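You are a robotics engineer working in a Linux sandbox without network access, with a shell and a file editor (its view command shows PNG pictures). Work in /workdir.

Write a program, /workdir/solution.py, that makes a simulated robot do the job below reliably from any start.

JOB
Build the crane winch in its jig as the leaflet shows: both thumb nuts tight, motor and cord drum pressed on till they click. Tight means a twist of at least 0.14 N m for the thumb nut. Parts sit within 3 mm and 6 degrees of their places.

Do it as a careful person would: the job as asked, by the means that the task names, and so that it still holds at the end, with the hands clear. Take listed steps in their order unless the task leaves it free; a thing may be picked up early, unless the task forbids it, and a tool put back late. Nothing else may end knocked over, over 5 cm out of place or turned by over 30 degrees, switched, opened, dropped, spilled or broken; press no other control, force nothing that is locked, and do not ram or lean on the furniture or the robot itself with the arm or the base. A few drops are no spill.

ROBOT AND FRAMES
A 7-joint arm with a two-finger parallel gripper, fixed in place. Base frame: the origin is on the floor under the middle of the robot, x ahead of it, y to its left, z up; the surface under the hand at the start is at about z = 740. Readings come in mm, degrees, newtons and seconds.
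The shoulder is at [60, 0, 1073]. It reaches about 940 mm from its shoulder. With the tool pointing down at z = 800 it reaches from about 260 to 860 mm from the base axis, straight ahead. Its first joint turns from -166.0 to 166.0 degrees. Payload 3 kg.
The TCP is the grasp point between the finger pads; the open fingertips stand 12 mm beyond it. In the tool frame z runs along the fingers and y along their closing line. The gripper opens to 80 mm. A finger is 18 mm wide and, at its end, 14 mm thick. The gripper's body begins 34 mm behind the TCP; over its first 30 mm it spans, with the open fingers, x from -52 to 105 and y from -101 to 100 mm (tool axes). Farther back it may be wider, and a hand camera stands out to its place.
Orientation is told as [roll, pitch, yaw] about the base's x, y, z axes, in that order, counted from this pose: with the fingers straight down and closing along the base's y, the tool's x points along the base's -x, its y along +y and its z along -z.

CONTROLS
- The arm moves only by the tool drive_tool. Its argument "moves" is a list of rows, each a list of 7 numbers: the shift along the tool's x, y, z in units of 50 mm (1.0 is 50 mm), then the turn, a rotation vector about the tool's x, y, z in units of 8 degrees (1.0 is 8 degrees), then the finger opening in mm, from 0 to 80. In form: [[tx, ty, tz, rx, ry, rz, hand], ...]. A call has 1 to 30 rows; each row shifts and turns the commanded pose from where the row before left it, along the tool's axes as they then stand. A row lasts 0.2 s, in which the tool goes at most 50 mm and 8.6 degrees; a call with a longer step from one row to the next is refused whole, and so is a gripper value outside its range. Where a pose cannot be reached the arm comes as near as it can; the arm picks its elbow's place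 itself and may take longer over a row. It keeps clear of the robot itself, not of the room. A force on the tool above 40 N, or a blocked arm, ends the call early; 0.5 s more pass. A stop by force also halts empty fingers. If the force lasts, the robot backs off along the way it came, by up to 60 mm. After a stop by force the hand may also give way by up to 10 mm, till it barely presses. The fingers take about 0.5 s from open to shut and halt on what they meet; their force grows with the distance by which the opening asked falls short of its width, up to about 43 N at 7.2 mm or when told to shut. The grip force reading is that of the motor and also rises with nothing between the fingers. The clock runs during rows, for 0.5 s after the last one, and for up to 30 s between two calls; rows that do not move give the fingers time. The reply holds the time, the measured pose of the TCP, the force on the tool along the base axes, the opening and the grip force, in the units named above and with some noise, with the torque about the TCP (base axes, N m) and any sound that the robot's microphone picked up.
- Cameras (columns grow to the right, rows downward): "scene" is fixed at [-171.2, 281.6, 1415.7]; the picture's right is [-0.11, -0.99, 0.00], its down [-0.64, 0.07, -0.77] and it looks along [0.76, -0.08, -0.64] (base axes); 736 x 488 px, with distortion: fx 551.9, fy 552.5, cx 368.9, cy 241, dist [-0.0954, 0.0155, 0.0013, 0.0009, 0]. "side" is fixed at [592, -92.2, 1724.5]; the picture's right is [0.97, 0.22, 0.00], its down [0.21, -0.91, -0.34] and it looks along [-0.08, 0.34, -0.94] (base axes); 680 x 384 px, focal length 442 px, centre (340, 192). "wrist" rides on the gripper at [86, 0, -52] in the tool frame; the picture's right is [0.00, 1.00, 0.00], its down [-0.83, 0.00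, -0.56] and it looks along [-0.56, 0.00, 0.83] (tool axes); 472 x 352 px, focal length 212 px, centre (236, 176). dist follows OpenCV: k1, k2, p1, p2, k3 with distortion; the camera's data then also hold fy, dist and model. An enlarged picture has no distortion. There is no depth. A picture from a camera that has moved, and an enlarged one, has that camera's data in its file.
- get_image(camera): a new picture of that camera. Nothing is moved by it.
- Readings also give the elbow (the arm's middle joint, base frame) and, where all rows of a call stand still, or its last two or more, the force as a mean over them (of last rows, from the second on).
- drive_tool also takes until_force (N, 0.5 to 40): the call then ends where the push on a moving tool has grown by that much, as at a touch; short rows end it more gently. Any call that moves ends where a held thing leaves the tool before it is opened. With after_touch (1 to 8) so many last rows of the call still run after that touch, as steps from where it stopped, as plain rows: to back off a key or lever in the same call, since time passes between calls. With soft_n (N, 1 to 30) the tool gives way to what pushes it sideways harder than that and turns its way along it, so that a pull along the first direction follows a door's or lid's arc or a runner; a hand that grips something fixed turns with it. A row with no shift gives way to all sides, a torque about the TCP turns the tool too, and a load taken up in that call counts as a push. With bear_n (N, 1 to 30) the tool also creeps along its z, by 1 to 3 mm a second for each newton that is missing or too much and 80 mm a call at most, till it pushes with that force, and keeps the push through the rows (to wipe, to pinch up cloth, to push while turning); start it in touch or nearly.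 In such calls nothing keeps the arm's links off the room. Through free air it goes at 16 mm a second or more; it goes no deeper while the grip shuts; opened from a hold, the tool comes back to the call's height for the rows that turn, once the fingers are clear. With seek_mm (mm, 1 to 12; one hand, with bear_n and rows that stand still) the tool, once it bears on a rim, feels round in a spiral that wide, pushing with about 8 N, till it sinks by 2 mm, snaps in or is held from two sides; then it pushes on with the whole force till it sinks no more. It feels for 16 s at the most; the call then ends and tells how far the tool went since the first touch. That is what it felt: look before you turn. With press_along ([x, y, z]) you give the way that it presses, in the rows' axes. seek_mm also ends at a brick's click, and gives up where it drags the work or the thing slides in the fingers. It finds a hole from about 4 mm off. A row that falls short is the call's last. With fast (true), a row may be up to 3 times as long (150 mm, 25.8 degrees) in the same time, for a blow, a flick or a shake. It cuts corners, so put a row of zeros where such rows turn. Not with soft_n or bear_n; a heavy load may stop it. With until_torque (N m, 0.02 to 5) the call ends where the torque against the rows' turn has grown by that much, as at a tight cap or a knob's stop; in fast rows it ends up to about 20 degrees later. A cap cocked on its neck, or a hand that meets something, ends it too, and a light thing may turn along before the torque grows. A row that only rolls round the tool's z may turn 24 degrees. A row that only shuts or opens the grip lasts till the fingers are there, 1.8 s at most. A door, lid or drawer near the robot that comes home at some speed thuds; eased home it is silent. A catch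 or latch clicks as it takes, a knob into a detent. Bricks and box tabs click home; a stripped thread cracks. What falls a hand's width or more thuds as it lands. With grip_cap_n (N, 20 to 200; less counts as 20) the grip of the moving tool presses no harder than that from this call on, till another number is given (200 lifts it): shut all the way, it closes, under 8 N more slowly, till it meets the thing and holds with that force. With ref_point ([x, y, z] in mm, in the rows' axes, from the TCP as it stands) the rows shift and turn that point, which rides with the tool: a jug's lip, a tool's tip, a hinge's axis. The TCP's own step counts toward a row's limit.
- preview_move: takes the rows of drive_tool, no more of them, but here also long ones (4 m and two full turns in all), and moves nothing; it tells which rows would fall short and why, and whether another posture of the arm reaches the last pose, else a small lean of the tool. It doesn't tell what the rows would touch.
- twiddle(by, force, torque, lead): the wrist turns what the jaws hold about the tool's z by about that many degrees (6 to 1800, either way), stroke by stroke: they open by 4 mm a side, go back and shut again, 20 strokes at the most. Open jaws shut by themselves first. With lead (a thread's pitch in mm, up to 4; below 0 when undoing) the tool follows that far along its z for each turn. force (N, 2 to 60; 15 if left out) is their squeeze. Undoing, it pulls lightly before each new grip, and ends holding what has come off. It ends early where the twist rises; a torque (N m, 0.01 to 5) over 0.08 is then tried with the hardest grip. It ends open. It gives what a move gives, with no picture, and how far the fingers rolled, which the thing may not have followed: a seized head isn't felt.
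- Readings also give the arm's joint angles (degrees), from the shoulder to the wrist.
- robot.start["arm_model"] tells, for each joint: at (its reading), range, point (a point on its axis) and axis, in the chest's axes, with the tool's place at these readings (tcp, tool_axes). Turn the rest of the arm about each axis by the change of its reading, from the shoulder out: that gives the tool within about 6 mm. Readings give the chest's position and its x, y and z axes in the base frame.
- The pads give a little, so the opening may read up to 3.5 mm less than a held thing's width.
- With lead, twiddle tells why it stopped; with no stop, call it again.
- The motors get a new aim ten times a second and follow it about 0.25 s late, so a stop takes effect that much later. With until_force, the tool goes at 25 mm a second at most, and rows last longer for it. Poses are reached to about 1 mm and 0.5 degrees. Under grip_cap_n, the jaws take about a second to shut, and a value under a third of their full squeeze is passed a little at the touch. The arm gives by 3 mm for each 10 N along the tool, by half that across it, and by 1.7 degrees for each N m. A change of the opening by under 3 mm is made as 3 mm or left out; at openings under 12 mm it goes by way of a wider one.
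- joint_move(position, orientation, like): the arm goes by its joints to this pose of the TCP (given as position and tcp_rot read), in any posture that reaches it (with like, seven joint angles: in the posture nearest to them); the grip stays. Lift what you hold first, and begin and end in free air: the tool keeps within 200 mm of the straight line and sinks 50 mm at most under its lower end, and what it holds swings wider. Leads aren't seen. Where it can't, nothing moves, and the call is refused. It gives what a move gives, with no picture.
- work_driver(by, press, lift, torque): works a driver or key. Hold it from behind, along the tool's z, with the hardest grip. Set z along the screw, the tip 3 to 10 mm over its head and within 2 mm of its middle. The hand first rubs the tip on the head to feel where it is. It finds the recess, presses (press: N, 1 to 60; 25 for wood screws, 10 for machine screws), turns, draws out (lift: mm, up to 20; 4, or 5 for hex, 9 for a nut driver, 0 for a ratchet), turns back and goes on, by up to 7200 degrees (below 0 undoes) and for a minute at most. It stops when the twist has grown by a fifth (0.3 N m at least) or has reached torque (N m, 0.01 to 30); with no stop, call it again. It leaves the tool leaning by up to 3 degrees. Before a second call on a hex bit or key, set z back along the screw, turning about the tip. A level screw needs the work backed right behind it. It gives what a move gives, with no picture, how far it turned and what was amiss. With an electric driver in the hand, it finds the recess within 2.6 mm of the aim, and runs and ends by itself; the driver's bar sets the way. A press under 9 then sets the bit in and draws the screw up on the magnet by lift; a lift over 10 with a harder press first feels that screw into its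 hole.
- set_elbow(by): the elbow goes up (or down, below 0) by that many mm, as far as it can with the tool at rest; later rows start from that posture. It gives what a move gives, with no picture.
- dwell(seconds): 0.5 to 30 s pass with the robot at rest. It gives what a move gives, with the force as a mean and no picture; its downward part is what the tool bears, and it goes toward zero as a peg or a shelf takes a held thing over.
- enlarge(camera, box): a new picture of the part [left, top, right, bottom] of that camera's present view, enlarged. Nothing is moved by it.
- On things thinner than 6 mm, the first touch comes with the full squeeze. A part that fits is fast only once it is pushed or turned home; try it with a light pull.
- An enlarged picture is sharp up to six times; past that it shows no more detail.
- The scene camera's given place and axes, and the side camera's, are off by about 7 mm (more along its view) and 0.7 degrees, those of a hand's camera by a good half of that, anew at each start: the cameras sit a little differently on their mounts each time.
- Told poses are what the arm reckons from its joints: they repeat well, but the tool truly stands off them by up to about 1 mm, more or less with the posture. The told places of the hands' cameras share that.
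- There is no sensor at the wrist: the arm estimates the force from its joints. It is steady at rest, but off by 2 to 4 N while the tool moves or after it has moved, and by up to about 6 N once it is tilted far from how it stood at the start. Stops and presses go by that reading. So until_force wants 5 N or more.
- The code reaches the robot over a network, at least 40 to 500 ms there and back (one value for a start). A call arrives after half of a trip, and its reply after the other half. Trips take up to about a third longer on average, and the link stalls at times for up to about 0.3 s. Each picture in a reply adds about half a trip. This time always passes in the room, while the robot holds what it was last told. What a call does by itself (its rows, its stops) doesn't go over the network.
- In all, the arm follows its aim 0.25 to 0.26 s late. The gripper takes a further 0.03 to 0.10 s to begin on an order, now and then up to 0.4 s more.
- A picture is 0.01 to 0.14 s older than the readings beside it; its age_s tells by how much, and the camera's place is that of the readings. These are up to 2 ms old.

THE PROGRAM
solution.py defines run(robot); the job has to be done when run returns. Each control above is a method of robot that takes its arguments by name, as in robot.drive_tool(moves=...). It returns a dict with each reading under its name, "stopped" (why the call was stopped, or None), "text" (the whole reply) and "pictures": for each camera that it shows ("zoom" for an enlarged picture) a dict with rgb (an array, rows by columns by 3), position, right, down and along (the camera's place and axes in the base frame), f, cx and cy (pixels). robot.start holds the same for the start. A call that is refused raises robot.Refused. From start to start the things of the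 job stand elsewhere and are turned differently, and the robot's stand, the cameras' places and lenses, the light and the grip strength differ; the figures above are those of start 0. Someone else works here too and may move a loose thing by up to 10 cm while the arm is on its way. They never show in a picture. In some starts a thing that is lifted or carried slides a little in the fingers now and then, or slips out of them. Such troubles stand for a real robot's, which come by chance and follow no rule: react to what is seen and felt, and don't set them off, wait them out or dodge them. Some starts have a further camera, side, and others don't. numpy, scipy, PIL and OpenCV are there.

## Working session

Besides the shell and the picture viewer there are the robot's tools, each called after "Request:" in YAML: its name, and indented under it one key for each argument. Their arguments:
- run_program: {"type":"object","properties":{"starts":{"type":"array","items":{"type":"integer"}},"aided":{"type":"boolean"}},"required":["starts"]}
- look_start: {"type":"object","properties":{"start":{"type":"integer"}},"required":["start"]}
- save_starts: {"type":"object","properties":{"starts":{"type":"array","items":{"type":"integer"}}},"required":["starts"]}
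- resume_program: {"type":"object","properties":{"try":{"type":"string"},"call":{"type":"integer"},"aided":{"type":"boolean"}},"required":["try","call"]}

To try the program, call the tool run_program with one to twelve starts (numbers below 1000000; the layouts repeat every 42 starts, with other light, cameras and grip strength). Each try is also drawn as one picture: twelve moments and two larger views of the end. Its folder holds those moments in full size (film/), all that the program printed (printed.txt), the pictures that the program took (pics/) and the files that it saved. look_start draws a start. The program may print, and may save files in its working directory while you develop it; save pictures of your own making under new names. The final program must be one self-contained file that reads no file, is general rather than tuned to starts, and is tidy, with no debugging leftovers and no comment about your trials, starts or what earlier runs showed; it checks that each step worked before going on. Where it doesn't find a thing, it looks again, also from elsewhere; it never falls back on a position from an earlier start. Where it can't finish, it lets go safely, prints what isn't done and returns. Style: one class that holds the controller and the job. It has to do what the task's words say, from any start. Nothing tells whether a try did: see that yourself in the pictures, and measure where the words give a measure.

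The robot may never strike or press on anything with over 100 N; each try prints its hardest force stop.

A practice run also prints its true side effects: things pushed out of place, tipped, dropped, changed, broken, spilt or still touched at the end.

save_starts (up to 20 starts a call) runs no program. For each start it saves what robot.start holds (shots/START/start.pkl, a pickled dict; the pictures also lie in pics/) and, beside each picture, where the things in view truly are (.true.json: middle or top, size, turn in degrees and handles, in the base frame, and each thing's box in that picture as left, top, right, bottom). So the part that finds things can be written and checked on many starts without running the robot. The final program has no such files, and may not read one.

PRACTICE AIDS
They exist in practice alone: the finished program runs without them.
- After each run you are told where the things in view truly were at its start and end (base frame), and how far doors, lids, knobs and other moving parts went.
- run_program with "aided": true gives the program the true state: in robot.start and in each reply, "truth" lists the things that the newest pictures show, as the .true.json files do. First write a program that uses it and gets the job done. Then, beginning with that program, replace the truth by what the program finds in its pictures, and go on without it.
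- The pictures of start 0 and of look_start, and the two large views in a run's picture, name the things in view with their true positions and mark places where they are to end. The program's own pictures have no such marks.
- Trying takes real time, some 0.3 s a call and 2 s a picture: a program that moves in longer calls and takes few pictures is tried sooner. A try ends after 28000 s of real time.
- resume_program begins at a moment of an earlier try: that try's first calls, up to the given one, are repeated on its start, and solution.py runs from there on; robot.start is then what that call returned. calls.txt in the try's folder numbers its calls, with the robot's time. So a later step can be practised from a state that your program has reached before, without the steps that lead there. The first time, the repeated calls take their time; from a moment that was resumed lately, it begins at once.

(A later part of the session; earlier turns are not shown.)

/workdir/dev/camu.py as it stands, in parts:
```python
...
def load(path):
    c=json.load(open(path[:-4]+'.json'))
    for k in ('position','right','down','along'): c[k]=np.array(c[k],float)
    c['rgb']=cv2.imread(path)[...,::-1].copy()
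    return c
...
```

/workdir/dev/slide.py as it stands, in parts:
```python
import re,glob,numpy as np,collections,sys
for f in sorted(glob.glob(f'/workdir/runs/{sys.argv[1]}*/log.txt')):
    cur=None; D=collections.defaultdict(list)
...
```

```bash
cd /workdir && cat src/e_survey.py src/f_handle.py
```

```text
    # ------------------------------------------------------------------ finding things

    def overview(self, x, y=-215, yaw=90):
        """A wide picture from high over the near side of the mat."""
        view = self.floor @ frame(x, y, 270, yaw) @ lean(8)
        while self.strain(view) == np.inf and y < 0:
            y += 20
            view = self.floor @ frame(x, y, 270, yaw) @ lean(8)
        self.travel(view)
        return self.picture()

    def look_at(self, points, distance, pitch, shunned=None):
        """A picture of the points from that far, with about that pitch and a yaw well away from the shunned one."""
        options = []
        for yaw, leaning in product(range(0, 360, 20), (0, 15, 30, 40)):
            hand = frame(*points.mean(0), yaw) @ lean(leaning) @ frame(*-apply(MOUNT, (0, 0, distance)))
            alike = 0 if shunned is None else max(100 - abs(wrap(yaw - shunned)), 0) / 10
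            options.append((abs(leaning - pitch) / 8 + alike, hand, 80))
        cost, *choice = self.cheapest(options, self.obstacles(), 25)
        if cost < 100:
            self.opening = 80
            self.travel(choice[0])
        return self.picture(points)

    def find_jig(self):
        """Finds the mat in the scene picture, then the jig on it; the jig gives the floor's frame."""
        scene = self.develop(self.robot.start["pictures"]["scene"])._replace(width=None)
        rows, columns = np.nonzero(self.mat_in(self.chart(scene, self.labels(scene), self.floor, 10, 300)))
        middle = frame(10 * columns.mean() - 1500, 10 * rows.mean() - 1500) if len(rows) else frame(600)
        for aside in (0, 25, -25, 50, -50, 80, -80):
            heading = self.azimuth(middle) + aside
            self.floor = frame(*SHOULDER[:2], TABLE, heading) @ frame(570, yaw=-90)
            picture = self.overview(0, -190)
            for _, pose in self.spots("jig", picture):
                if abs(wrap(yaw_of(pose) - yaw_of(self.floor))) > 90:
                    pose = pose @ frame(yaw=180)
                motion, support = self.fit([(SHAPES["jig"], pose)], [picture], (6, 6, 0, 0, 0, 3), pose)
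                if support > 0.5:
                    self.floor = self.pose["jig"] = motion @ pose
                    return
        raise RuntimeError("the jig was not found")

    def find_leaflet(self, pictures):
        """Finds the line at which the leaflet stands on the mat, and notes its leaning face."""
        charts = [self.chart(picture, self.labels(picture), self.floor) for picture in pictures]
        mat = np.any([self.mat_in(chart) for chart in charts], axis=0)
        paper = np.any([chart == list(COLOURS).index("grey") for chart in charts], axis=0) & ~mat
        rows, columns = np.nonzero(mat[:-3] & paper[3:])
        x, y = 2.0 * columns - 500, 2.0 * rows - 497
        lines = product(np.linspace(-0.4, 0.4, 81), range(70, 290, 2))
        slope, start = max(lines, key=lambda line: (np.abs(y - line[0] * x - line[1]) < 3).sum())
        x = np.arange(-400, 400, 10)
        behind = np.clip((slope * x + start + 520) / 2, 0, 499).astype(int)
        x = x[~cv2.erode(np.uint8(mat), np.ones((5, 9)))[behind, (x + 500) // 2].astype(bool)]
        face = [(a, slope * a + start + z * LEAFLET_SLOPE, z) for a in x for z in range(0, 280, 10)]
        self.leaflet = apply(self.floor, np.reshape(face, (-1, 3)))

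    def take_stock(self, pictures):
        """Notes the rough places of the loose things that the pictures show, and returns their names."""
        seen = []
        for name in LOOKS:
            if name in ("jig", self.held, *self.built):
                continue
            blanked = [n for n in self.pose if n in ("jig", "tray", *self.on_tray, *self.built) and name != "tray"]
            spots = sorted((s for p in pictures for s in self.spots(name, p, blanked)), key=lambda s: -s[0])
            if name == NUTS[1] and NUTS[0] in seen:
                spots = [s for s in spots if norm(s[1][:2, 3] - self.pose[NUTS[0]][:2, 3]) > 18]
            if spots and spots[0][0] > 1.4:
                self.note(name, spots[0][1])
                seen.append(name)
        return seen

    def note(self, name, pose):
        if name == "tray" and abs(wrap(yaw_of(pose) - yaw_of(self.floor))) > 90:
            pose = pose @ frame(yaw=180)
        self.pose[name] = pose
        if name == "tray":
            self.pose.update({part: pose @ TRAY_SLOTS[part] for part in self.on_tray})

    def calibrate(self):
        """Feels the jig's height, then works out from views of it how the camera sits on its mount."""
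        self.opening = 20
        self.travel(self.floor @ frame(0, 0, 45, 90))
        self.drive(self.floor @ frame(0, 0, 28, 90), step=6)
        if not self.touch(self.floor @ frame(0, 0, 12, 90), step=1):
            raise RuntimeError("the jig was not felt where it was seen")
        level = self.hand[2, 3] - 22
        self.opening = 80
        self.drive(raised(self.aim, 40), rest=0)
        sights = []
        for yaw, pitch in ((0, 15), (45, 0), (90, 10), (135, 0), (180, 15)):
            self.travel(self.floor @ frame(yaw=yaw) @ frame(10 + 2 * pitch, 0, 115) @ lean(pitch))
            picture = self.picture(self.points_of("jig"))
            motion, support = self.fit([(SHAPES["jig"], self.floor)], [picture], (6, 6, 5, 0.6, 0.6, 1), self.floor)
            if support > 0.5:
                sights.append((picture.camera, motion @ self.floor))
        if len(sights) < 3:
            raise RuntimeError("the jig could not be measured")
        marks = np.array(list(product((-80, 80), (-80, 80), (10,))))

        def misses(v):
            jig = frame(v[6], v[7], level, v[8])
            gaps = [apply(camera @ twist(v) @ inv(camera) @ seen, marks) - apply(jig, marks) for camera, seen in sights]
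            return np.r_[np.ravel(gaps), v[:3] / 10, v[3:6]]

        v = least_squares(misses, np.r_[np.zeros(6), self.floor[:2, 3], yaw_of(self.floor)], loss="soft_l1").x
        self.mount_error = twist(v)
        self.floor = self.pose["jig"] = frame(v[6], v[7], level, v[8])

    def survey(self):
        self.find_jig()
        pictures = [self.overview(x) for x in (-170, 190)]
        self.find_leaflet(pictures)
        self.calibrate()
        self.find_leaflet(pictures)
        self.take_stock(pictures)

    def search(self, name):
        """Looks for a thing that is not at its noted place: first about there, then all over the mat."""
        wanted = "tray" if name in self.on_tray else name
        views = [(-170, -215), (190, -215), (0, -215), (-280, -120), (280, -120), (0, -330)]
        if wanted in self.pose:
            views.insert(0, apply(inv(self.floor), self.pose[wanted][:3, 3])[:2] - (0, 110))
        self.opening = 80
        for x, y in views:
            if wanted in self.take_stock([self.overview(x, min(y, -100))]):
                return
        raise RuntimeError(f"the {name} was not found")

    def scenery(self, names, but=()):
        return [(SHAPES[name], self.pose[name]) for name in names if name not in but and name != self.held]

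    def locate(self, name, slack):
        """Measures a resting thing that is within some mm of its noted place. Tells whether it is there."""
        if name in self.on_tray and slack > 2:
            group, pose = ["tray", *self.on_tray], self.pose["tray"]
            picture = self.picture(self.points_of("tray"))
            motion, support = self.fit(self.scenery(group), [picture], (slack, slack, 0.7, 0, 0, slack / 2), pose)
            if support < 0.3:
                return False
            self.note("tray", motion @ pose)
            slack = 1
        pose, fits = self.pose[name], []
        picture = self.picture(self.points_of(name))
        others = self.scenery(["tray", *self.on_tray] * (name in self.on_tray), but=[name])
        for turn in (0, 180) if name in ("case", "bridge") and slack > 2 else (0,):
            start = pose @ frame(yaw=turn)
            spread = (slack, slack, 0.4 if 'shaft' in name else 1, 0, 0, 2 * slack if name in KEYED else 5)
            motion, support = self.fit([(SHAPES[name], start)], [picture], spread, start, others)
            fits.append((support, motion @ start))
        support, pose = max(fits, key=lambda f: f[0])
        if support < 0.3:
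            return False
        self.pose[name] = pose
        return True

    # ------------------------------------------------------------------ picking up

    def seat(self, name):
        return self.pose["jig" if name == "case" else "case"] @ SEATS[name][0]

    def cheapest(self, options, points, comfort):
        """Of the options (cost, hand, opening, ...) the one that costs least with strain and crowding added."""
        options = [(cost + self.strain(hand) + self.strain(raised(hand, 40)) / 2
                    + abs(self.wrist(hand) - self.wrist(self.hand)) / 300, hand, *more) for cost, hand, *more in options]
        best = (np.inf,)
        for cost, hand, opening, *more in sorted(options, key=lambda option: option[0]):
            if cost >= best[0]:
                break
            gap = self.clearance(hand, opening, points)
            cost += (max(comfort - gap, 0) / 4) ** 2 + 100 * max(1.5 - gap, 0)
            if cost < best[0]:
                best = (cost, hand, opening, *more)
        return best

    def choose_seating(self, name, in_hand):
        """The cost and the part's pose for the best way to seat a part that is held so."""
        seat, width = self.seat(name), max(grip.width for grip in GRIPS[name])
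        options = []
        for yaw in (0,) if name in KEYED else ANY_YAW:
            pose = seat if name in KEYED else seat @ frame(yaw=yaw + yaw_of(in_hand))
            options.append((0.5 * np.cos(np.radians(yaw)) ** 2, pose @ inv(in_hand), width + 6, pose))
        best = self.cheapest(options, self.obstacles(name), 5)
        return best[0], best[-1] if best[0] < np.inf else seat

    def choose_grip(self, name):
        """The hand's pose, its opening and the width held, for the best grip on a resting part."""
        pose, options, seating = self.pose[name], [], {}
        for grip in GRIPS[name]:
            for yaw, pitch in product(grip.yaws, (0, 10, -10, 20, 30, 40)):
                tip = grip.tip + 9 * abs(np.sin(np.radians(pitch)))
                hold = frame(grip.x, 0, tip, yaw) @ lean(pitch) @ frame(z=12)
                if distance(PALM, apply(inv(hold), CLOUDS[name])) < 3:
                    continue
                key = (grip, yaw * (name in KEYED), pitch)
                if key not in seating:
                    seating[key] = self.choose_seating(name, inv(hold))[0]
                for extra, play in ((0, 16), (1, 9)):
                    cost = grip.cost + seating[key] + extra + 1.5 * bool(pitch) + (pitch / 20) ** 2
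                    options.append((cost, pose @ hold, grip.width + play, grip.width))
        best = self.cheapest(options, self.obstacles(name), 10)
        if best[0] > 150:
            raise RuntimeError(f"the hand cannot get at the {name}")
        return best[1:]

    def approach(self, name):
        """Brings the open hand over a part and measures it there. Returns the grip to take."""
        if name not in self.pose:
            self.search(name)
        measured = False
        for _ in range(8):
            grasp, opening, width = self.choose_grip(name)
            above = raised(grasp, self.points_of(name)[:, 2].max() + 40 - grasp[2, 3])
            if measured and (np.abs(untwist(inv(above) @ self.hand)) < 12).all():
                return grasp, opening, width
            self.opening = opening
            self.travel(above)
            measured = self.locate(name, 5)
            if not measured:
                self.search(name)
        raise RuntimeError(f"the {name} was not found")

    def check_hold(self, picture):
        """Measures how the part lies in the fingers. Tells whether it is still there."""
        pose, fits = picture.hand @ self.taken, []
        pivot = picture.hand @ self.taken @ frame(*inv(self.taken)[:3, 3], -yaw_of(self.taken))
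        for spread in ((0.3, 0.7, 0.7, 1, 0.4, 1.5), (0.05, 0.7, 3, 1, 6, 2)):
            motion, support = self.fit([(SHAPES[self.held], pose)], [picture], spread, pivot)
            fits.append((support, inv(picture.hand) @ motion @ pose))
        slid = fits[1][0] > fits[0][0] + 0.1
        support, in_hand = fits[slid]
        if support > 0.35:
            self.in_hand = in_hand
            if slid:
                self.taken = in_hand
        return support > 0.35

    def holds(self):
        return self.width > self.grip_width - 2.2

    def held_points(self):
        return apply(self.hand @ self.in_hand, CLOUDS[self.held])

    def withdraw(self, opening):
        """Opens the fingers and takes the hand up and away."""
        self.held = None
        self.set_fingers(opening)
        self.drive(raised(self.aim, 45), step=15)

    def pick(self, name):
        """Takes a part from where it rests. Tells whether the fingers hold it."""
        grasp, self.opening, width = self.approach(name)
        hold = inv(self.pose[name]) @ grasp
        self.drive(raised(grasp, 20), step=15, rest=0)
        self.touch(grasp, force=10, step=5)
        if self.hand[2, 3] > grasp[2, 3] + 2.5 or not self.locate(name, 1):
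            self.withdraw(self.opening)
            return False
        self.settle((self.pose[name] @ hold)[:3, 3], np.zeros(3), 0.9)
        opening = self.opening
        self.set_fingers(0)
        if not max(width - 4, 1.5) < self.width < width + 4:
            self.withdraw(opening)
            return False
        self.held, self.grip_width, self.clicked = name, self.width, False
        self.taken = self.in_hand = inv(self.hand) @ self.pose[name]
        if name in self.on_tray:
            self.on_tray.remove(name)
        if name == "case":
            self.spare = self.pose[name]
        return self.drive(raised(self.aim, 25), step=5) and self.holds()
```

```bash
cd /workdir && cat src/g_seat.py src/h_job.py src/z_run.py; echo ------; cat dev/hooks.py; echo -----; cat dev/x.py; echo ----; cat dev/off.py
```

```text
    # ------------------------------------------------------------------ setting in place

    def sight(self, name):
        """Measures both the held part and what takes it."""
        base = [part for part in ("case", "bridge") if part in self.built] or ["jig"]
        wide = self.picture(self.points_of(base[0]))
        near = self.picture(np.vstack([self.held_points(), raised(self.seat(name), SEATS[name][1] - 8)[:3, 3]]))
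        self.check_hold(near)
        held = (SHAPES[name], near.hand @ self.in_hand)
        others = [held, *self.scenery(self.built, but=base)]
        spread = (0.8, 0.8, 0.6, 0.1, 0.1, 0.5)
        motion, support = self.fit(self.scenery(base), [near, wide], spread, self.pose[base[0]], others)
        if support > 0.3:
            for part in self.built or base:
                self.pose[part] = motion @ self.pose[part]
        return near

    def axle_lean(self, name, picture):
        """How far the top of the shaft that takes this part stands aside of its foot."""
        axle = AXLES[name]
        foot, top = self.seat(axle), (0, 0, SHAPES[axle][-1].z1)
        others = [(SHAPES[name], picture.hand @ self.in_hand), *self.scenery(self.built, but=[axle])]
        motion, support = self.fit([(SHAPES[axle], foot)], [picture], (0.15, 0.15, 0, 1, 1, 0), foot, others)
        return (apply(motion @ foot, top) - apply(foot, top))[:2] * (support > 0.5)

    def gap(self, name):
        """How far the held part is above its seat."""
        return (inv(self.seat(name)) @ self.hand @ self.in_hand)[2, 3]

    def feel_about(self):
        """Presses the held part on what stops it and feels round for the hole."""
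        down = [float(v) for v in -self.hand[2, :3] * TOOL_AXES[:3]]
        self.run_rows([self.row(np.zeros(6))] * 3, self.aim, bear_n=9, seek_mm=2.5, press_along=down)
        self.aim = self.hand

    def lower(self, name, aside):
        """Lowers the held part by touch, first where it stands, then toward its seat. Tells whether it went in."""
        _, entry, rest = SEATS[name]
        self.touch(raised(self.aim, entry - 5 - self.gap(name)), step=1.2)
        if self.gap(name) > entry - 2.5 and name not in NUTS:
            return False
        home = frame(*-aside, -self.gap(name) - 4) @ self.aim
        for force in (6, 9, 12):
            self.touch(raised(home, self.aim[2, 3] - home[2, 3] - 2), home, force=force, step=2.5)
            if self.gap(name) < rest:
                return True
        self.feel_about()
        # A nut that has begun to take its thread would lift the whole case with it.
        return self.gap(name) < (entry - 1.3 if name in NUTS else rest)

    def insert(self, name):
        """Lowers the held part into its seat; where it catches on a rim, lifts it and tries a little aside."""
        entry = SEATS[name][1]
        turn = inv(self.seat(name)) @ self.choose_seating(name, self.in_hand)[1]

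        def over(height, aside=(0, 0)):
            return frame(*aside, height) @ self.seat(name) @ turn @ inv(self.in_hand)

        if not self.travel(over(entry + (38 if name in AXLES else 12))) or not self.holds():
            return False
        picture = self.sight(name)
        lean_aside = self.axle_lean(name, picture) if name in AXLES and name != "bridge" else np.zeros(2)
        for peck in PECKS:
            aside = lean_aside + apply(frame(yaw=yaw_of(self.aim)), (*peck, 0))[:2]
            if self.gap(name) < entry + 2:
                self.drive(raised(self.aim, entry + 6 - self.gap(name)), step=4, rest=0)
            self.drive(over(entry + 2.5, aside), step=6)
            if not self.holds():
                return False
            self.sight(name)
            if norm(untwist(inv(over(0)) @ self.aim)[3:]) > 1 or not entry + 1 < self.gap(name) < entry + 5:
                self.drive(over(entry + 7, aside), over(entry + 2.5, aside), step=3)
            self.settle((frame(*aside) @ self.seat(name))[:3, 3], self.in_hand[:3, 3], 0.25)
            if self.lower(name, aside):
                return self.holds()
        return False

    def press_home(self, name):
        """Presses the held part down till it clicks."""
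        for force in (15, 22, 30):
            if not self.clicked:
                self.touch(raised(self.aim, -self.gap(name) - 14), force=force, step=1.5)
        return self.clicked

    def seated(self, name):
        """Looks whether a part that was let go sits in its place."""
        pose, seat = self.pose[name], self.seat(name)
        pose[2, 3] = seat[2, 3]
        spread = (0.7, 0.7, 1.5, 0.7, 0.7, 0.7 if name in KEYED else 5)
        picture = self.picture(self.points_of(name))
        motion, support = self.fit([(SHAPES[name], pose)], [picture], spread, pose, self.scenery(self.built))
        pose = motion @ pose
        self.pose[name] = seat if name == "bridge" else pose
        return support > 0.3 and norm(pose[:3, 3] - seat[:3, 3]) < 3 and tilt_of(pose) < 5

    # ------------------------------------------------------------------ the thumb nuts

    def roll(self, angle, step=23):
        """Rows that turn the hand clockwise, seen from above, and then rest."""
        count = int(np.ceil(abs(angle) / step))
        return [self.row(np.array([0, 0, 0, 0, 0, -angle / count]))] * count + [self.row(np.zeros(6))]

    def run_down(self, axis, strokes):
        """Spins a nut down its stud with a light grip on its top, so that the fingers pass over the socket."""
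        start = axis @ frame(z=23.5, yaw=self.wrist(axis) + STROKE / 2)
        self.drive(raised(self.aim, max(start[2, 3] - self.aim[2, 3], 0)), raised(start, 3), start, step=5)
        self.settle(start[:3, 3], np.zeros(3), 0.6)
        for _ in range(strokes):
            start, rows = self.aim, []
            for self.opening, angle in ((16, STROKE), (28, -STROKE)):
                rows += [self.row(np.zeros(6))] + self.roll(angle)
            if not self.run_rows(rows, start) or self.width < 24:
                return

    def nip_up(self, axis):
        """Turns a nut on with the hardest grip, in short strokes beside the socket. Tells whether it is tight."""
        start = min((axis @ frame(z=19, yaw=yaw + 15) for yaw in (0, 180)), key=lambda hand: abs(self.wrist(hand)))
        self.drive(raised(start, 4.5), start, step=5)
        stops = 0
        for torque in TWISTS:
            self.drive(start)
            self.set_fingers(0)
            if self.width < 16:
                raise RuntimeError("a thumb nut is not on its stud")
            stops += not self.run_rows(self.roll(30, 5), self.aim @ frame(yaw=-30), until_torque=torque)
            self.set_fingers(28)
            if stops == 2:
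                return True
        return False

    def tighten(self, name):
        """Screws down the nut that was set on its stud. Tells whether it is tight."""
        axis = self.seat(name)
        axis[:2, 3] = self.pose[name][:2, 3]
        strokes = round((self.pose[name][2, 3] - axis[2, 3]) / PITCH * 360 / STROKE)
        for strokes in (strokes, 3, 3, 6, 6):
            self.run_down(axis, strokes)
            if self.nip_up(axis):
                return True
        return False

    # ------------------------------------------------------------------ the job

    def put_down(self):
        """Sets the held part down on the mat, where the case lay at first."""
        name = self.held
        if self.holds():
            goal = self.spare @ frame(yaw=yaw_of(self.hand @ self.in_hand) - yaw_of(self.spare)) @ inv(self.in_hand)
            self.drive(raised(self.aim, 65), step=8)
            self.travel(raised(goal, 15))
            self.touch(raised(goal, -5), step=3)
        self.pose[name] = self.hand @ self.in_hand
        self.withdraw(max(self.width, self.grip_width) + 8)

    def mount(self, name):
        """One go at a step of the leaflet. Tells whether the part is in its place."""
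        if not (self.pick(name) and self.insert(name) and (name not in PRESSED or self.press_home(name))):
            if self.held:
                self.put_down()
            self.search(name)
            return False
        self.pose[name], self.held = self.hand @ self.in_hand, None
        if name in NUTS:
            self.set_fingers(28)
            if not self.tighten(name):
                raise RuntimeError(f"the {name} does not get tight")
        self.withdraw(self.grip_width + 9)
        return self.seated(name)

    def build(self):
        try:
            self.survey()
            for name in SEATS:
                if not any(self.mount(name) for _ in range(5)):
                    raise RuntimeError(f"the {name} does not go into its place")
                self.built.append(name)
            print("The winch is built.")
        except (RuntimeError, self.robot.Refused) as trouble:
            print(f"Stopped: {trouble}. Not done: {', '.join(name for name in SEATS if name not in self.built)}.")
            if self.held:
                self.put_down()
        self.withdraw(max(self.width, 40))


def run(robot):
    WinchBuilder(robot).build()
------


# ======================= DEV HOOKS =======================
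import pickle, glob, time
np.set_printoptions(suppress=True, linewidth=200)
LOGF = open('log.txt', 'w')
NCALL = [0]
NFIT = [0]
def log(*a):
    print(*a, file=LOGF, flush=True)
def R(x, n=1): return np.round(np.asarray(x, float), n).tolist()
class Spy:
    def __init__(s, robot): s._r = robot; s.start = robot.start; s.Refused = robot.Refused; s.w = None
    def __getattr__(s, k):
        f = getattr(s._r, k)
        def g(**kw):
            NCALL[0] += 1
            r = f(**kw)
            if 'position' in r:
                o = {a: b for a, b in kw.items() if a != 'moves'}
                p = apply(inv(s.w.floor), r['position'])
                extra = {a: b for a, b in r.items() if a not in ('stopped','text','t','position','tcp_rot','force','torque','width','gripper_force','joint angles','elbow','chest position','chest axes','pictures','truth','mean force',"joints allow a turn about the tool's z of")}
                log(f"#{NCALL[0]} t{r['t']:.0f} {k[:5]} n{len(kw.get('moves', []))}", o or '', 'p', R(p, 2), R(np.array(r['tcp_rot']) - [0, 0, yaw_of(s.w.floor)]), 'F', r['force'], 'T', r['torque'][2], 'w', r['width'], 'g', r['gripper_force'], 'j3/7', r['joint angles'][2], r['joint angles'][6], (r['stopped'] or '')[:70], {a: str(b)[:60] for a, b in extra.items() if not a.startswith('stopped in')} or '')
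                if k != 'drive_tool' or kw.get('bear_n'): log('    TEXT', ' | '.join(l for l in r['text'].split('\n') if not l.startswith(('t:','position','tcp_rot','force','width','gripper','joint','elbow','chest'))))
            if r.get('heard'): log('    HEARD', r['heard'])
            if 'truth' in r and 'pictures' in r and r['pictures']:
                w = s.w; now = {}
                for t in r['truth']:
                    c = np.array(t['centre'], float)
                    if w.held and TRUE[w.held] == t['name'] and norm(c - w.hand[:3, 3]) < 45:
                        mid = (CLOUDS[w.held].min(0) + CLOUDS[w.held].max(0)) / 2
                        log('    TRUE in hand', R(apply(inv(w.hand), c)), 'tilt', t['tilt'], 'mine', R(apply(w.in_hand, mid)), 'tilt', R(tilt_of(w.hand @ w.in_hand)))
                        continue
                    old = SEEN.setdefault(t['name'], [])
                    key = np.r_[c, t['tilt'] / 3]
                    if all(norm(key - o) > 3 for o in old):
                        old.append(key)
                        if len(old) > (2 if t['name'] in ('thumb nut', 'short shaft') else 1): log('    TRUE moved', t['name'], R(apply(inv(w.floor), c)), 'yaw', R(wrap(t['yaw'] - yaw_of(w.floor))), 'tilt', t['tilt'])
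            return r
        return g
SEEN = {}
TRUE = {'case': 'winch case', 'bridge': 'bridge plate', 'left shaft': 'short shaft', 'middle shaft': 'short shaft', 'left nut': 'thumb nut', 'right nut': 'thumb nut', 'motor': 'winch motor', 'drum': 'cord drum', **{k: k for k in ('long shaft', 'red gear', 'green gear', 'white gear', 'spacer')}}
def overlay(w, pic, body, others=(), k=1.0):
    im = np.clip(pic.image, 0, 255).astype('u1')[..., ::-1].copy()
    uv, n, _, _ = w.edges(pic, body, others, np.eye(4))
    if len(uv):
        off, cl = w.nearest_edges(pic.image, uv, n, 1.5)
        for a, o, c in zip(uv, off, cl):
            cv2.circle(im, tuple(np.round(a * 16).astype(int)), 10, (255, 255, 0) if abs(o) < 1 and c > .4 else (255, 0, 255), -1, cv2.LINE_AA, 4)
    return im[::-1, ::-1].copy()
_fit = WinchBuilder.fit
def fit(self, body, pictures, spread, pivot, others=()):
    motion, support = _fit(self, body, pictures, spread, pivot, others)
    NFIT[0] += 1
    nm = '+'.join(next((k for k, v in SHAPES.items() if v is s), '?') for s, _ in body)[:40]
    P = inv(self.floor) @ motion @ body[0][1]
    log(f'   fit{NFIT[0]} {nm} q={support:.2f} d', R(untwist(inv(pivot) @ motion @ pivot), 2), 'at', R(P[:3, 3], 2), R(yaw_of(P)), 'tilt', R(tilt_of(P)))
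    cv2.imwrite(f'f{NFIT[0]:03d}.jpg', overlay(self, pictures[-1], [(s, motion @ p) for s, p in body], others))
    pickle.dump(dict(body=[([(type(x).__name__, *x) for x in s], p) for s, p in body], others=[([(type(x).__name__, *x) for x in s], p) for s, p in others],
        pictures=[tuple(p._replace(image=cv2.imencode('.png', np.clip(p.image + .5, 0, 255).astype('u1'))[1])) for p in pictures], spread=spread, pivot=pivot, mount=self.mount_error, motion=motion, floor=self.floor), open(f'f{NFIT[0]:03d}.pkl', 'wb'))
    return motion, support
WinchBuilder.fit = fit
def save(w, tag):
    pickle.dump({k: v for k, v in w.__dict__.items() if k not in ('robot', 'reply', 'survey', 'mount')}, open(f'state_{tag.replace(" ", "_")}.pkl', 'wb'))
    log(f'=== STATE {tag} after call {NCALL[0]}')
def make(robot, state=None):
    spy = Spy(robot); w = WinchBuilder(spy); spy.w = w
    if state:
        w.__dict__.update(pickle.load(open(glob.glob('/workdir/runs/' + state)[0], 'rb'))); w.read(robot.start); w.aim = w.hand
    return w

def traced(fn):
    f = getattr(WinchBuilder, fn)
    def g(self, *a, **k):
        log(f'>> {fn}', *[x for x in a if isinstance(x, str)])
        out = f(self, *a, **k)
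        log(f'<< {fn}', *[x for x in a if isinstance(x, str)], out if isinstance(out, (bool, np.bool_, float, list)) else '', f'gap {self.gap(a[0]):.1f}' if fn in ('insert', 'press_home') else '')
        if fn == 'mount' and out: self.built.append(a[0]); save(self, a[0]); self.built.pop()
        if fn == 'survey': save(self, 'survey')
        return out
    setattr(WinchBuilder, fn, g)
for fn in ('survey', 'mount', 'pick', 'insert', 'press_home', 'seated', 'search', 'put_down', 'take_stock', 'tighten'): traced(fn)
_picture = WinchBuilder.picture
def picture(self, points=None):
    p = _picture(self, points)
    if points is None:
        pickle.dump((tuple(p._replace(image=cv2.imencode('.png', np.clip(p.image + .5, 0, 255).astype('u1'))[1])), self.mount_error, self.floor, self.pose), open(f'o{NCALL[0]:03d}.pkl', 'wb'))
    return p
WinchBuilder.picture = picture
def quick_nuts():
    def tighten(self, name): return True
    WinchBuilder.tighten = tighten
    _s = WinchBuilder.seated
    WinchBuilder.seated = lambda self, name: True if name in NUTS else _s(self, name)
def finish(w):
    """the job from a saved state on"""
    w.survey = lambda: None
    _m = w.mount
    done = list(w.built)
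    def mount(name):
        if name in done: w.built.remove(name); return True
        return _m(name)
    w.mount = mount
    w.build()
-----
def packed(p): return tuple(p._replace(image=cv2.imencode('.png', np.clip(p.image + .5, 0, 255).astype('u1'))[1]))
def run(robot):
    quick_nuts()
    w=make(robot); w.survey()
    rng=np.random.default_rng(int(robot.start['pictures']['scene']['rgb'].sum())%100000)
    names=list(SEATS); first=rng.choice([0,1,1,1,4,4,7,8,8]); log('FIRST',first)
    if first==0: w.pose['_']=None; del w.pose['_']
    for k,name in enumerate(names):
        try:
            if k<first:
                if w.mount(name): w.built.append(name)
                continue
            if not w.pick(name): continue
            seat=w.pose['jig']@(SEATS['case'][0] if name!='case' else np.eye(4))@SEATS[name][0]
            turn=yaw_of(w.hand@w.in_hand) if name not in KEYED else yaw_of(seat)
            goal=frame(*seat[:3,3],turn); goal=raised(goal,SEATS[name][1]+(38 if name in AXLES else 12))@inv(w.in_hand)
            if name not in KEYED: goal[:3,:3]=w.aim[:3,:3]
            h=max(goal[2,3],w.aim[2,3]+40); a,b=raised(w.aim,h-w.aim[2,3]),raised(goal,h-goal[2,3])
            path=w.line(a,b,5); f=rng.choice([rng.uniform(0,1),rng.uniform(.75,1),1-rng.uniform(0,.04)]); at=path[min(int(f*len(path)),len(path)-1)]
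            w.travel(at); fall=w.hand[:3,3].copy(); w.held=None; del w.pose[name]
            w.set_fingers(w.width+12); w.drive(raised(w.aim,40)); r=w.robot.dwell(seconds=1)
            cell=lambda c,s,z:np.array([[c[0]+i*s,c[1]+j*s,w.floor[2,3]+zz] for i in(-1,1) for j in(-1,1) for zz in z])
            w.look_at(cell(fall,70,(10,)),250,30); r=w.robot.get_image(camera='wrist')
            known=[p[:3,3] for n,p in w.pose.items() if TRUE.get(n)==TRUE[name]]+DONE.get(TRUE[name],[])
            T=[t for t in r['truth'] if t['name']==TRUE[name] and all(norm(np.array(t['centre'][:2])-q[:2])>5 for q in known)]
            if not T: log('DROP',name,'not in truth'); continue
            t=min(T,key=lambda t:norm(np.array(t['centre'][:2])-fall[:2])); c=np.array(t['centre'],float); DONE.setdefault(TRUE[name],[]).append(c)
            rad=norm(np.ptp(CLOUDS[name],axis=0))/2; off=c+np.r_[rng.uniform(-55,55,2),0]
            P=[w.look_at(cell(off,60+rad*.7,(10,)),250,30)]
            P.append(w.look_at(cell(c,rad*.8,(0,45)),150+rad,0)); P.append(w.look_at(cell(c,rad*.8,(0,45)),150+rad,0,yaw_of(w.hand)))
            log('DROP',name,'from',R(apply(inv(w.floor),fall),0),'to',R(apply(inv(w.floor),c),0),'tilt',t['tilt'])
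            pickle.dump(dict(name=name,pictures=[packed(p) for p in P],truth=t,off=off,fall=fall,pose=dict(w.pose),floor=w.floor,mount=w.mount_error,leaflet=w.leaflet,built=list(w.built),on_tray=list(w.on_tray),yaw=yaw_of(at@w.in_hand)),open(f'd{k:02d}.pkl','wb'))
        except RuntimeError as e:
            log('ERR',name,e); w.held=None; w.set_fingers(60)
DONE={}
_seat=WinchBuilder.seat
WinchBuilder.seat=lambda self,name: _seat(self,name) if 'case' in self.built or name=='case' else self.pose['jig']@SEATS['case'][0]@SEATS[name][0]
----
# offline harness
import sys,pickle,glob,json,time
sys.path.insert(0,'/workdir/dev')
from mont import mont
import os
src=''.join(open(f).read() for f in sorted(glob.glob('/workdir/src/[a-y]_*.py')))
if 'class WinchBuilder' not in src: src=src.replace('    # ------------------------------------------------------------------ pictures','class WinchBuilder:\n    #',1)
exec(compile(src,'winch','exec'))
def blank():
    w=WinchBuilder.__new__(WinchBuilder); w.mount_error=np.eye(4); w.pose={}; w.random=np.random.default_rng(0); w.width=80; w.held=None
    return w
def LP(w,run,n):
    f=glob.glob(f'/workdir/runs/{run}/v{n:03d}_*.pkl')[0]
    p,r=pickle.load(open(f,'rb')); w.width=r['width']; return w.develop(p)
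def overlay(w,pic,body,others=(),k=1.5):
    im=cv2.resize(np.clip(pic.image,0,255).astype('u1')[...,::-1],None,fx=k,fy=k,interpolation=cv2.INTER_CUBIC)
    uv,n,_,_=w.edges(pic,body,others,np.eye(4))
    if len(uv):
        off,cl=w.nearest_edges(pic.image,uv,n,1.5)
        for a,o,c in zip(uv,off,cl):
            cv2.circle(im,tuple(np.round(((a+.5)*k-.5)*16).astype(int)),13,(255,255,0) if abs(o)<1 and c>.4 else (255,0,255),-1,cv2.LINE_AA,4)
    return im[::-1,::-1].copy()
def truth(s):
    out={}
    for f in glob.glob(f'/workdir/shots/{s}/pics/*.true.json'):
        for t in json.load(open(f))['things']: out[(t['name'],tuple(t['centre']))]=t
    return list(out.values())
def LF(run,n):
    d=pickle.load(open(glob.glob(f'/workdir/runs/{run}*/f{n:03d}.pkl')[0],'rb'))
    mk=lambda L:[([globals()[x[0]](*x[1:]) for x in s],p) for s,p in L]
    d['body'],d['others']=mk(d['body']),mk(d['others'])
    d['pictures']=[Picture(*p)._replace(image=cv2.imdecode(p[3],1).astype('f4')) for p in d['pictures']]
    w=blank(); w.mount_error=d['mount']; w.floor=d['floor']
    return w,d
def refine(cases,make,P,spread,sd=0.4,quiet=False,show=None,hunt=True):
    """cases: list of (w,picture,pose,others); make(P)->shape; joint LSQ of P and each pose."""
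    P=dict(P); P0=dict(P); keys=list(P); spread=np.maximum(spread,1e-4); n=len(keys)
    poses=[(w.fit([(make(P),T)],[p],spread,T,o)[0] if hunt else np.eye(4))@T for w,p,T,o in cases]
    for reach in (4,3,3,2,2,1.5,1.5):
        A=np.diag(np.r_[[sd**-2.]*n,np.tile(spread**-2,len(cases))]); 
        g=np.r_[[(P0[k]-P[k])/sd**2 for k in keys],np.concatenate([-untwist(inv(c[2])@T)/spread**2 for c,T in zip(cases,poses)])]; qs=[]
        for i,((w,p,_,o),T) in enumerate(zip(cases,poses)):
            uv,nr,sl,sc=w.edges(p,[(make(P),T)],o,T); J=np.zeros((len(uv),len(g)))
            for j,k in enumerate(keys):
                u2=w.edges(p,[(make({**P,k:P[k]+1e-7}),T)],o,T)[0]
                if len(u2)==len(uv): J[:,j]=((u2-uv)*nr).sum(1)/1e-7
            J[:,n+6*i:n+6*i+6]=np.einsum('ni,nij->nj',nr,sl)
            off,cl=w.nearest_edges(p.image,uv,nr,reach); wt=cl/(1+(off/(.5*reach))**2)**2/1.0
            A+=(J.T*wt)@J; g+=(J.T*wt)@off; qs.append(round(float((cl*(abs(off)<1)).mean()),2))
        x=np.linalg.solve(A,g)
        for j,k in enumerate(keys): P[k]+=x[j]
        poses=[T@twist(x[n+6*i:n+6*i+6]) for i,T in enumerate(poses)]
    s=np.sqrt(np.diag(inv(A)))
    print(' '.join(f'{k}={P[k]:.2f}({s[j]:.2f})' for j,k in enumerate(keys)),'q',qs)
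    if not quiet:
        for c,T in zip(cases,poses): print('    ',np.round(untwist(inv(c[0].floor)@T),2).tolist())
    if show is not None: show+= [overlay(w,p,[(make(P),T)],o,1) for (w,p,_,o),T in zip(cases,poses)]
    return P
def case_of(run,n,fitted=True,i=0,pic=-1):
    w,d=LF(run,n); return (w,d['pictures'][pic],(d['motion'] if fitted else np.eye(4))@d['body'][i][1],d['others'])
```

```bash
cd /workdir && grep -H 'DROP\|ERR\|FIRST' runs/028_start*/log.txt | sed 's#runs/028_##; s#/log.txt##' | cut -c1-140
```

```text
start0:FIRST 1
start0:DROP left shaft from [-7.0, 6.0, 103.0] to [-6.0, 9.0, 30.0] tilt 0
start0:DROP middle shaft from [10.0, 4.0, 102.0] to [20.0, -1.0, 15.0] tilt 90
start0:DROP long shaft from [52.0, 22.0, 119.0] to [52.0, 22.0, 42.0] tilt 0
start0:DROP red gear from [29.0, 1.0, 129.0] to [30.0, 1.0, 32.0] tilt 0
start0:DROP green gear from [244.0, 52.0, 104.0] to [247.0, 53.0, 16.0] tilt 0
start0:DROP white gear from [127.0, 54.0, 106.0] to [128.0, 54.0, 16.0] tilt 0
start0:DROP bridge from [-30.0, -54.0, 122.0] to [-11.0, -78.0, 6.0] tilt 0
start0:DROP left nut from [-69.0, -25.0, 81.0] to [-69.0, -23.0, 30.0] tilt 0
start0:DROP right nut from [67.0, -1.0, 81.0] to [121.0, 29.0, 10.0] tilt 157
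start0:DROP motor from [23.0, 24.0, 109.0] to [30.0, 9.0, 31.0] tilt 58
start0:DROP spacer from [30.0, 1.0, 122.0] to [38.0, 69.0, 4.0] tilt 0
start0:DROP drum from [30.0, -0.0, 123.0] to [16.0, 87.0, 12.0] tilt 180
start1:FIRST 7
start1:ERR left shaft the left shaft was not found
start1:DROP bridge from [-8.0, -1.0, 123.0] to [2.0, -0.0, 49.0] tilt 0
start1:ERR left nut the left nut was not found
start1:DROP right nut from [58.0, -0.0, 80.0] to [47.0, -3.0, 57.0] tilt 90
start1:DROP motor from [257.0, -16.0, 106.0] to [256.0, -45.0, 13.0] tilt 90
start1:DROP spacer from [-75.0, -108.0, 121.0] to [-58.0, -69.0, 4.0] tilt 0
start1:ERR drum the drum was not found
start10:FIRST 8
start10:DROP left nut from [-67.0, 1.0, 81.0] to [-67.0, 1.0, 57.0] tilt 0
start10:DROP right nut from [16.0, 118.0, 82.0] to [16.0, 118.0, 6.0] tilt 0
start10:DROP motor from [49.0, -3.0, 108.0] to [54.0, -2.0, 64.0] tilt 0
start10:DROP spacer from [43.0, 20.0, 121.0] to [42.0, 104.0, 3.0] tilt 0
start10:DROP drum from [51.0, -20.0, 121.0] to [-159.0, -219.0, -729.0] tilt 180
start14:FIRST 7
start14:ERR left shaft the left shaft was not found
start14:DROP bridge from [-6.0, -0.0, 122.0] to [12.0, -63.0, 11.0] tilt 18
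start14:DROP left nut from [-65.0, 0.0, 82.0] to [-58.0, -14.0, 17.0] tilt 180
start14:DROP right nut from [120.0, -138.0, 82.0] to [119.0, -138.0, 7.0] tilt 0
start14:DROP motor from [-33.0, 1.0, 106.0] to [-70.0, 22.0, 24.0] tilt 108
start14:DROP spacer from [29.0, -1.0, 124.0] to [37.0, 103.0, 4.0] tilt 0
start16:FIRST 4
start16:DROP red gear from [207.0, -48.0, 130.0] to [190.0, -44.0, 11.0] tilt 14
start16:DROP green gear from [12.0, -6.0, 104.0] to [-2.0, -14.0, 29.0] tilt 130
start16:DROP white gear from [-20.0, 0.0, 103.0] to [-21.0, 0.0, 34.0] tilt 7
start16:DROP bridge from [-11.0, -2.0, 124.0] to [-9.0, -65.0, 6.0] tilt 0
start16:DROP left nut from [-67.0, 0.0, 81.0] to [-67.0, 0.0, 58.0] tilt 0
start16:DROP right nut from [60.0, -9.0, 81.0] to [43.0, -10.0, 23.0] tilt 90
start16:DROP motor from [27.0, 1.0, 109.0] to [53.0, 10.0, 22.0] tilt 78
start16:DROP spacer from [15.0, -14.0, 121.0] to [32.0, -20.0, 20.0] tilt 90
start16:DROP drum from [32.0, -3.0, 124.0] to [28.0, -7.0, 78.0] tilt 24
start19:FIRST 7
start19:DROP bridge from [-25.0, -9.0, 121.0] to [-24.0, -62.0, 12.0] tilt 18
start19:DROP left nut from [-65.0, -114.0, 80.0] to [-65.0, -114.0, 21.0] tilt 0
start19:DROP right nut from [11.0, -51.0, 80.0] to [53.0, -102.0, 10.0] tilt 90
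start19:DROP motor from [61.0, -18.0, 105.0] to [56.0, -12.0, 31.0] tilt 25
start19:DROP spacer from [49.0, -27.0, 124.0] to [39.0, -37.0, 14.0] tilt 0
start19:DROP drum from [31.0, 2.0, 124.0] to [30.0, 1.0, 66.0] tilt 1
start2:FIRST 7
start2:DROP bridge from [-113.0, -38.0, 122.0] to [-114.0, -68.0, 6.0] tilt 0
start2:DROP left nut from [-51.0, 12.0, 82.0] to [-51.0, 13.0, 20.0] tilt 0
start2:ERR right nut the right nut was not found
start2:DROP motor from [25.0, 13.0, 110.0] to [62.0, 87.0, 10.0] tilt 90
start2:DROP spacer from [30.0, 0.0, 123.0] to [30.0, 0.0, 72.0] tilt 37
start2:DROP drum from [37.0, -12.0, 123.0] to [313.0, -594.0, -728.0] tilt 0
start4:FIRST 7
start4:DROP bridge from [-11.0, 1.0, 122.0] to [-14.0, 63.0, 11.0] tilt 17
start4:DROP left nut from [-142.0, -17.0, 81.0] to [-144.0, -15.0, 7.0] tilt 0
start4:DROP right nut from [68.0, 1.0, 81.0] to [74.0, 17.0, 30.0] tilt 180
start4:DROP motor from [116.0, -25.0, 105.0] to [117.0, -26.0, 18.0] tilt 0
start4:DROP spacer from [29.0, 1.0, 123.0] to [102.0, 165.0, 7.0] tilt 90
start4:DROP drum from [31.0, 1.0, 124.0] to [22.0, 118.0, 12.0] tilt 0
start5:FIRST 4
start5:DROP red gear from [30.0, -0.0, 130.0] to [30.0, 0.0, 32.0] tilt 0
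start5:DROP green gear from [56.0, -8.0, 105.0] to [67.0, -83.0, 10.0] tilt 35
start5:DROP white gear from [-21.0, -1.0, 105.0] to [-25.0, -62.0, 14.0] tilt 162
start5:DROP bridge from [-37.0, -26.0, 121.0] to [-57.0, -56.0, 16.0] tilt 15
start5:DROP left nut from [-67.0, -0.0, 80.0] to [-70.0, 0.0, 58.0] tilt 31
start5:DROP right nut from [53.0, 47.0, 82.0] to [52.0, 57.0, 10.0] tilt 90
start5:DROP motor from [-30.0, -1.0, 105.0] to [-43.0, -15.0, 20.0] tilt 90
start5:DROP spacer from [30.0, 1.0, 122.0] to [64.0, 13.0, 20.0] tilt 90
start5:DROP drum from [-11.0, -138.0, 122.0] to [-9.0, -134.0, 12.0] tilt 0
start7:FIRST 4
start7:DROP red gear from [80.0, 9.0, 130.0] to [191.0, 52.0, 25.0] tilt 46
start7:DROP green gear from [259.0, 44.0, 104.0] to [256.0, 43.0, 17.0] tilt 15
start7:DROP bridge from [-19.0, -9.0, 122.0] to [-6.0, -78.0, 6.0] tilt 0
start7:DROP left nut from [-42.0, -17.0, 84.0] to [-43.0, 14.0, 20.0] tilt 180
start7:DROP right nut from [68.0, -5.0, 84.0] to [48.0, -6.0, 22.0] tilt 51
start7:DROP motor from [87.0, 39.0, 109.0] to [94.0, 40.0, 31.0] tilt 0
start7:DROP spacer from [28.0, -4.0, 122.0] to [-46.0, -59.0, 7.0] tilt 90
start7:DROP drum from [28.0, -3.0, 123.0] to [17.0, -13.0, 28.0] tilt 154
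start8:FIRST 7
start8:DROP bridge from [-16.0, -4.0, 122.0] to [-16.0, -71.0, 5.0] tilt 0
start8:DROP left nut from [-66.0, -0.0, 80.0] to [-68.0, -1.0, 57.0] tilt 0
start8:DROP right nut from [92.0, -150.0, 80.0] to [89.0, -173.0, 6.0] tilt 180
start8:DROP motor from [-33.0, 5.0, 107.0] to [-91.0, 118.0, 6.0] tilt 90
start8:DROP spacer from [12.0, -12.0, 125.0] to [516.0, -354.0, -734.0] tilt 90
start8:DROP drum from [14.0, -40.0, 122.0] to [4.0, -123.0, 11.0] tilt 0
start9:FIRST 1
start9:DROP left shaft from [23.0, 5.0, 102.0] to [-23.0, 22.0, 14.0] tilt 90
start9:DROP middle shaft from [4.0, -1.0, 102.0] to [15.0, 14.0, 14.0] tilt 90
start9:DROP long shaft from [48.0, 8.0, 119.0] to [49.0, -0.0, 14.0] tilt 90
start9:DROP red gear from [44.0, -1.0, 129.0] to [45.0, -7.0, 26.0] tilt 16
start9:DROP green gear from [3.0, -1.0, 100.0] to [3.0, -1.0, 32.0] tilt 0
start9:DROP white gear from [-17.0, -1.0, 104.0] to [-45.0, 3.0, 32.0] tilt 117
start9:DROP bridge from [-126.0, -50.0, 124.0] to [-122.0, -54.0, 6.0] tilt 0
start9:DROP left nut from [-65.0, -5.0, 83.0] to [-57.0, -12.0, 22.0] tilt 92
start9:DROP right nut from [63.0, -3.0, 83.0] to [64.0, -19.0, 24.0] tilt 114
start9:DROP motor from [171.0, 4.0, 106.0] to [171.0, 3.0, 18.0] tilt 0
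start9:DROP spacer from [-6.0, 53.0, 123.0] to [-4.0, 167.0, 6.0] tilt 90
start9:DROP drum from [28.0, 49.0, 124.0] to [28.0, 136.0, 12.0] tilt 0
```

```bash
cd /workdir && cat dev/mont.py; cat dev/sum.sh; cat dev/whole.py dev/quick.py; nproc; ls runs/028_start0 | head -30; python - <<'E'
import pickle
d=pickle.load(open('runs/028_start0/d05.pkl','rb')) if __import__('os').path.exists('runs/028_start0/d05.pkl') else None
print(d and d['truth'])
E
```

```text
import sys, cv2, numpy as np
def mont(files, out, cols=3, scale=1.0, labels=None):
    ims=[cv2.imread(f) if isinstance(f,str) else f for f in files]
    ims=[cv2.resize(i,None,fx=scale,fy=scale,interpolation=cv2.INTER_AREA if scale<1 else cv2.INTER_CUBIC) for i in ims]
    h=max(i.shape[0] for i in ims); w=max(i.shape[1] for i in ims)
    rows=(len(ims)+cols-1)//cols
    M=np.zeros((rows*h,cols*w,3),np.uint8)
    for k,i in enumerate(ims):
        r,c=divmod(k,cols); M[r*h:r*h+i.shape[0],c*w:c*w+i.shape[1]]=i
        l=labels[k] if labels else (files[k] if isinstance(files[k],str) else str(k))
        cv2.putText(M,l[-32:],(c*w+4,r*h+14),cv2.FONT_HERSHEY_SIMPLEX,0.45,(0,255,255),1)
    cv2.imwrite(out,M)
if __name__=='__main__':
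    mont(sys.argv[4:],sys.argv[1],int(sys.argv[2]),float(sys.argv[3]))
#!/bin/bash
# one-paragraph summary per run folder
for d in /workdir/runs/$1*/; do echo "== $(basename $d): $(tail -1 $d/calls.txt | cut -c1-14) | $(cat $d/printed.txt | cut -c1-150 | tail -2)"
python - $d <<'PY'
import sys,re
out=[];pecks=0;cur='';last=''
for l in open(sys.argv[1]+'log.txt'):
    l=l.strip()
    if l.startswith('#'):
        last=l.split()[0]
        if "'until_force': 6.0" in l and 'n' in l: pecks+=1
        if 'seek_mm' in l: out.append(f'seek({cur}){last}')
        if 'stopped' in l and 'as much as was asked' not in l and 'until_force' not in l: out.append(f'STOP{last}:'+l[l.index('stopped'):][:70])
        if 'out of reach' in l: out.append(f'reach{last}')
        m=re.search(r' g ([\d.]+)',l)
        if cur=='case' and m and float(m[1])>10 and not any(o.startswith('grip') for o in out): out.append('grip'+m[1])
    if l.startswith('>> mount'): cur=l[9:]
    if l.startswith('>> insert'): pecks=0
    if l.startswith('<< insert') and (pecks>1 or 'False' in l): out.append(f'{l[3:]} x{pecks}')
    if re.match(r'<< (pick|seated|press_home|tighten|mount).*False',l) and 'insert' not in l: out.append(l[3:]+last)
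    if l.startswith(('>> search','>> put_down')): out.append(l[3:]+last)
    if l.startswith('NIP'): out.append(l)
    if l.startswith('HEARD') and not(cur in('motor','drum') and 'snap' in l): out.append(l+last)
print("   ","; ".join(out).replace("stopped in row","row").replace("the held thing left the tool; the commanded pose is","LEFT")[:700])
PY
done
def run(robot):
    make(robot).build()
def run(robot):
    quick_nuts()
    make(robot).build()
2
calls.txt
d01.pkl
d02.pkl
d03.pkl
d04.pkl
d05.pkl
d06.pkl
d07.pkl
d08.pkl
d09.pkl
d10.pkl
d11.pkl
d12.pkl
f001.jpg
f001.pkl
f002.jpg
f002.pkl
f003.jpg
f003.pkl
f004.jpg
f004.pkl
f005.jpg
f005.pkl
f006.jpg
f006.pkl
f007.jpg
f007.pkl
f008.jpg
f008.pkl
f009.jpg
{'name': 'green gear', 'centre': [810.0, 66.0, 756.0], 'size': [35.0, 35.0, 20.0], 'yaw': 133.0, 'tilt': 0, 'foot_top_z': [746.0, 766.0]}
```

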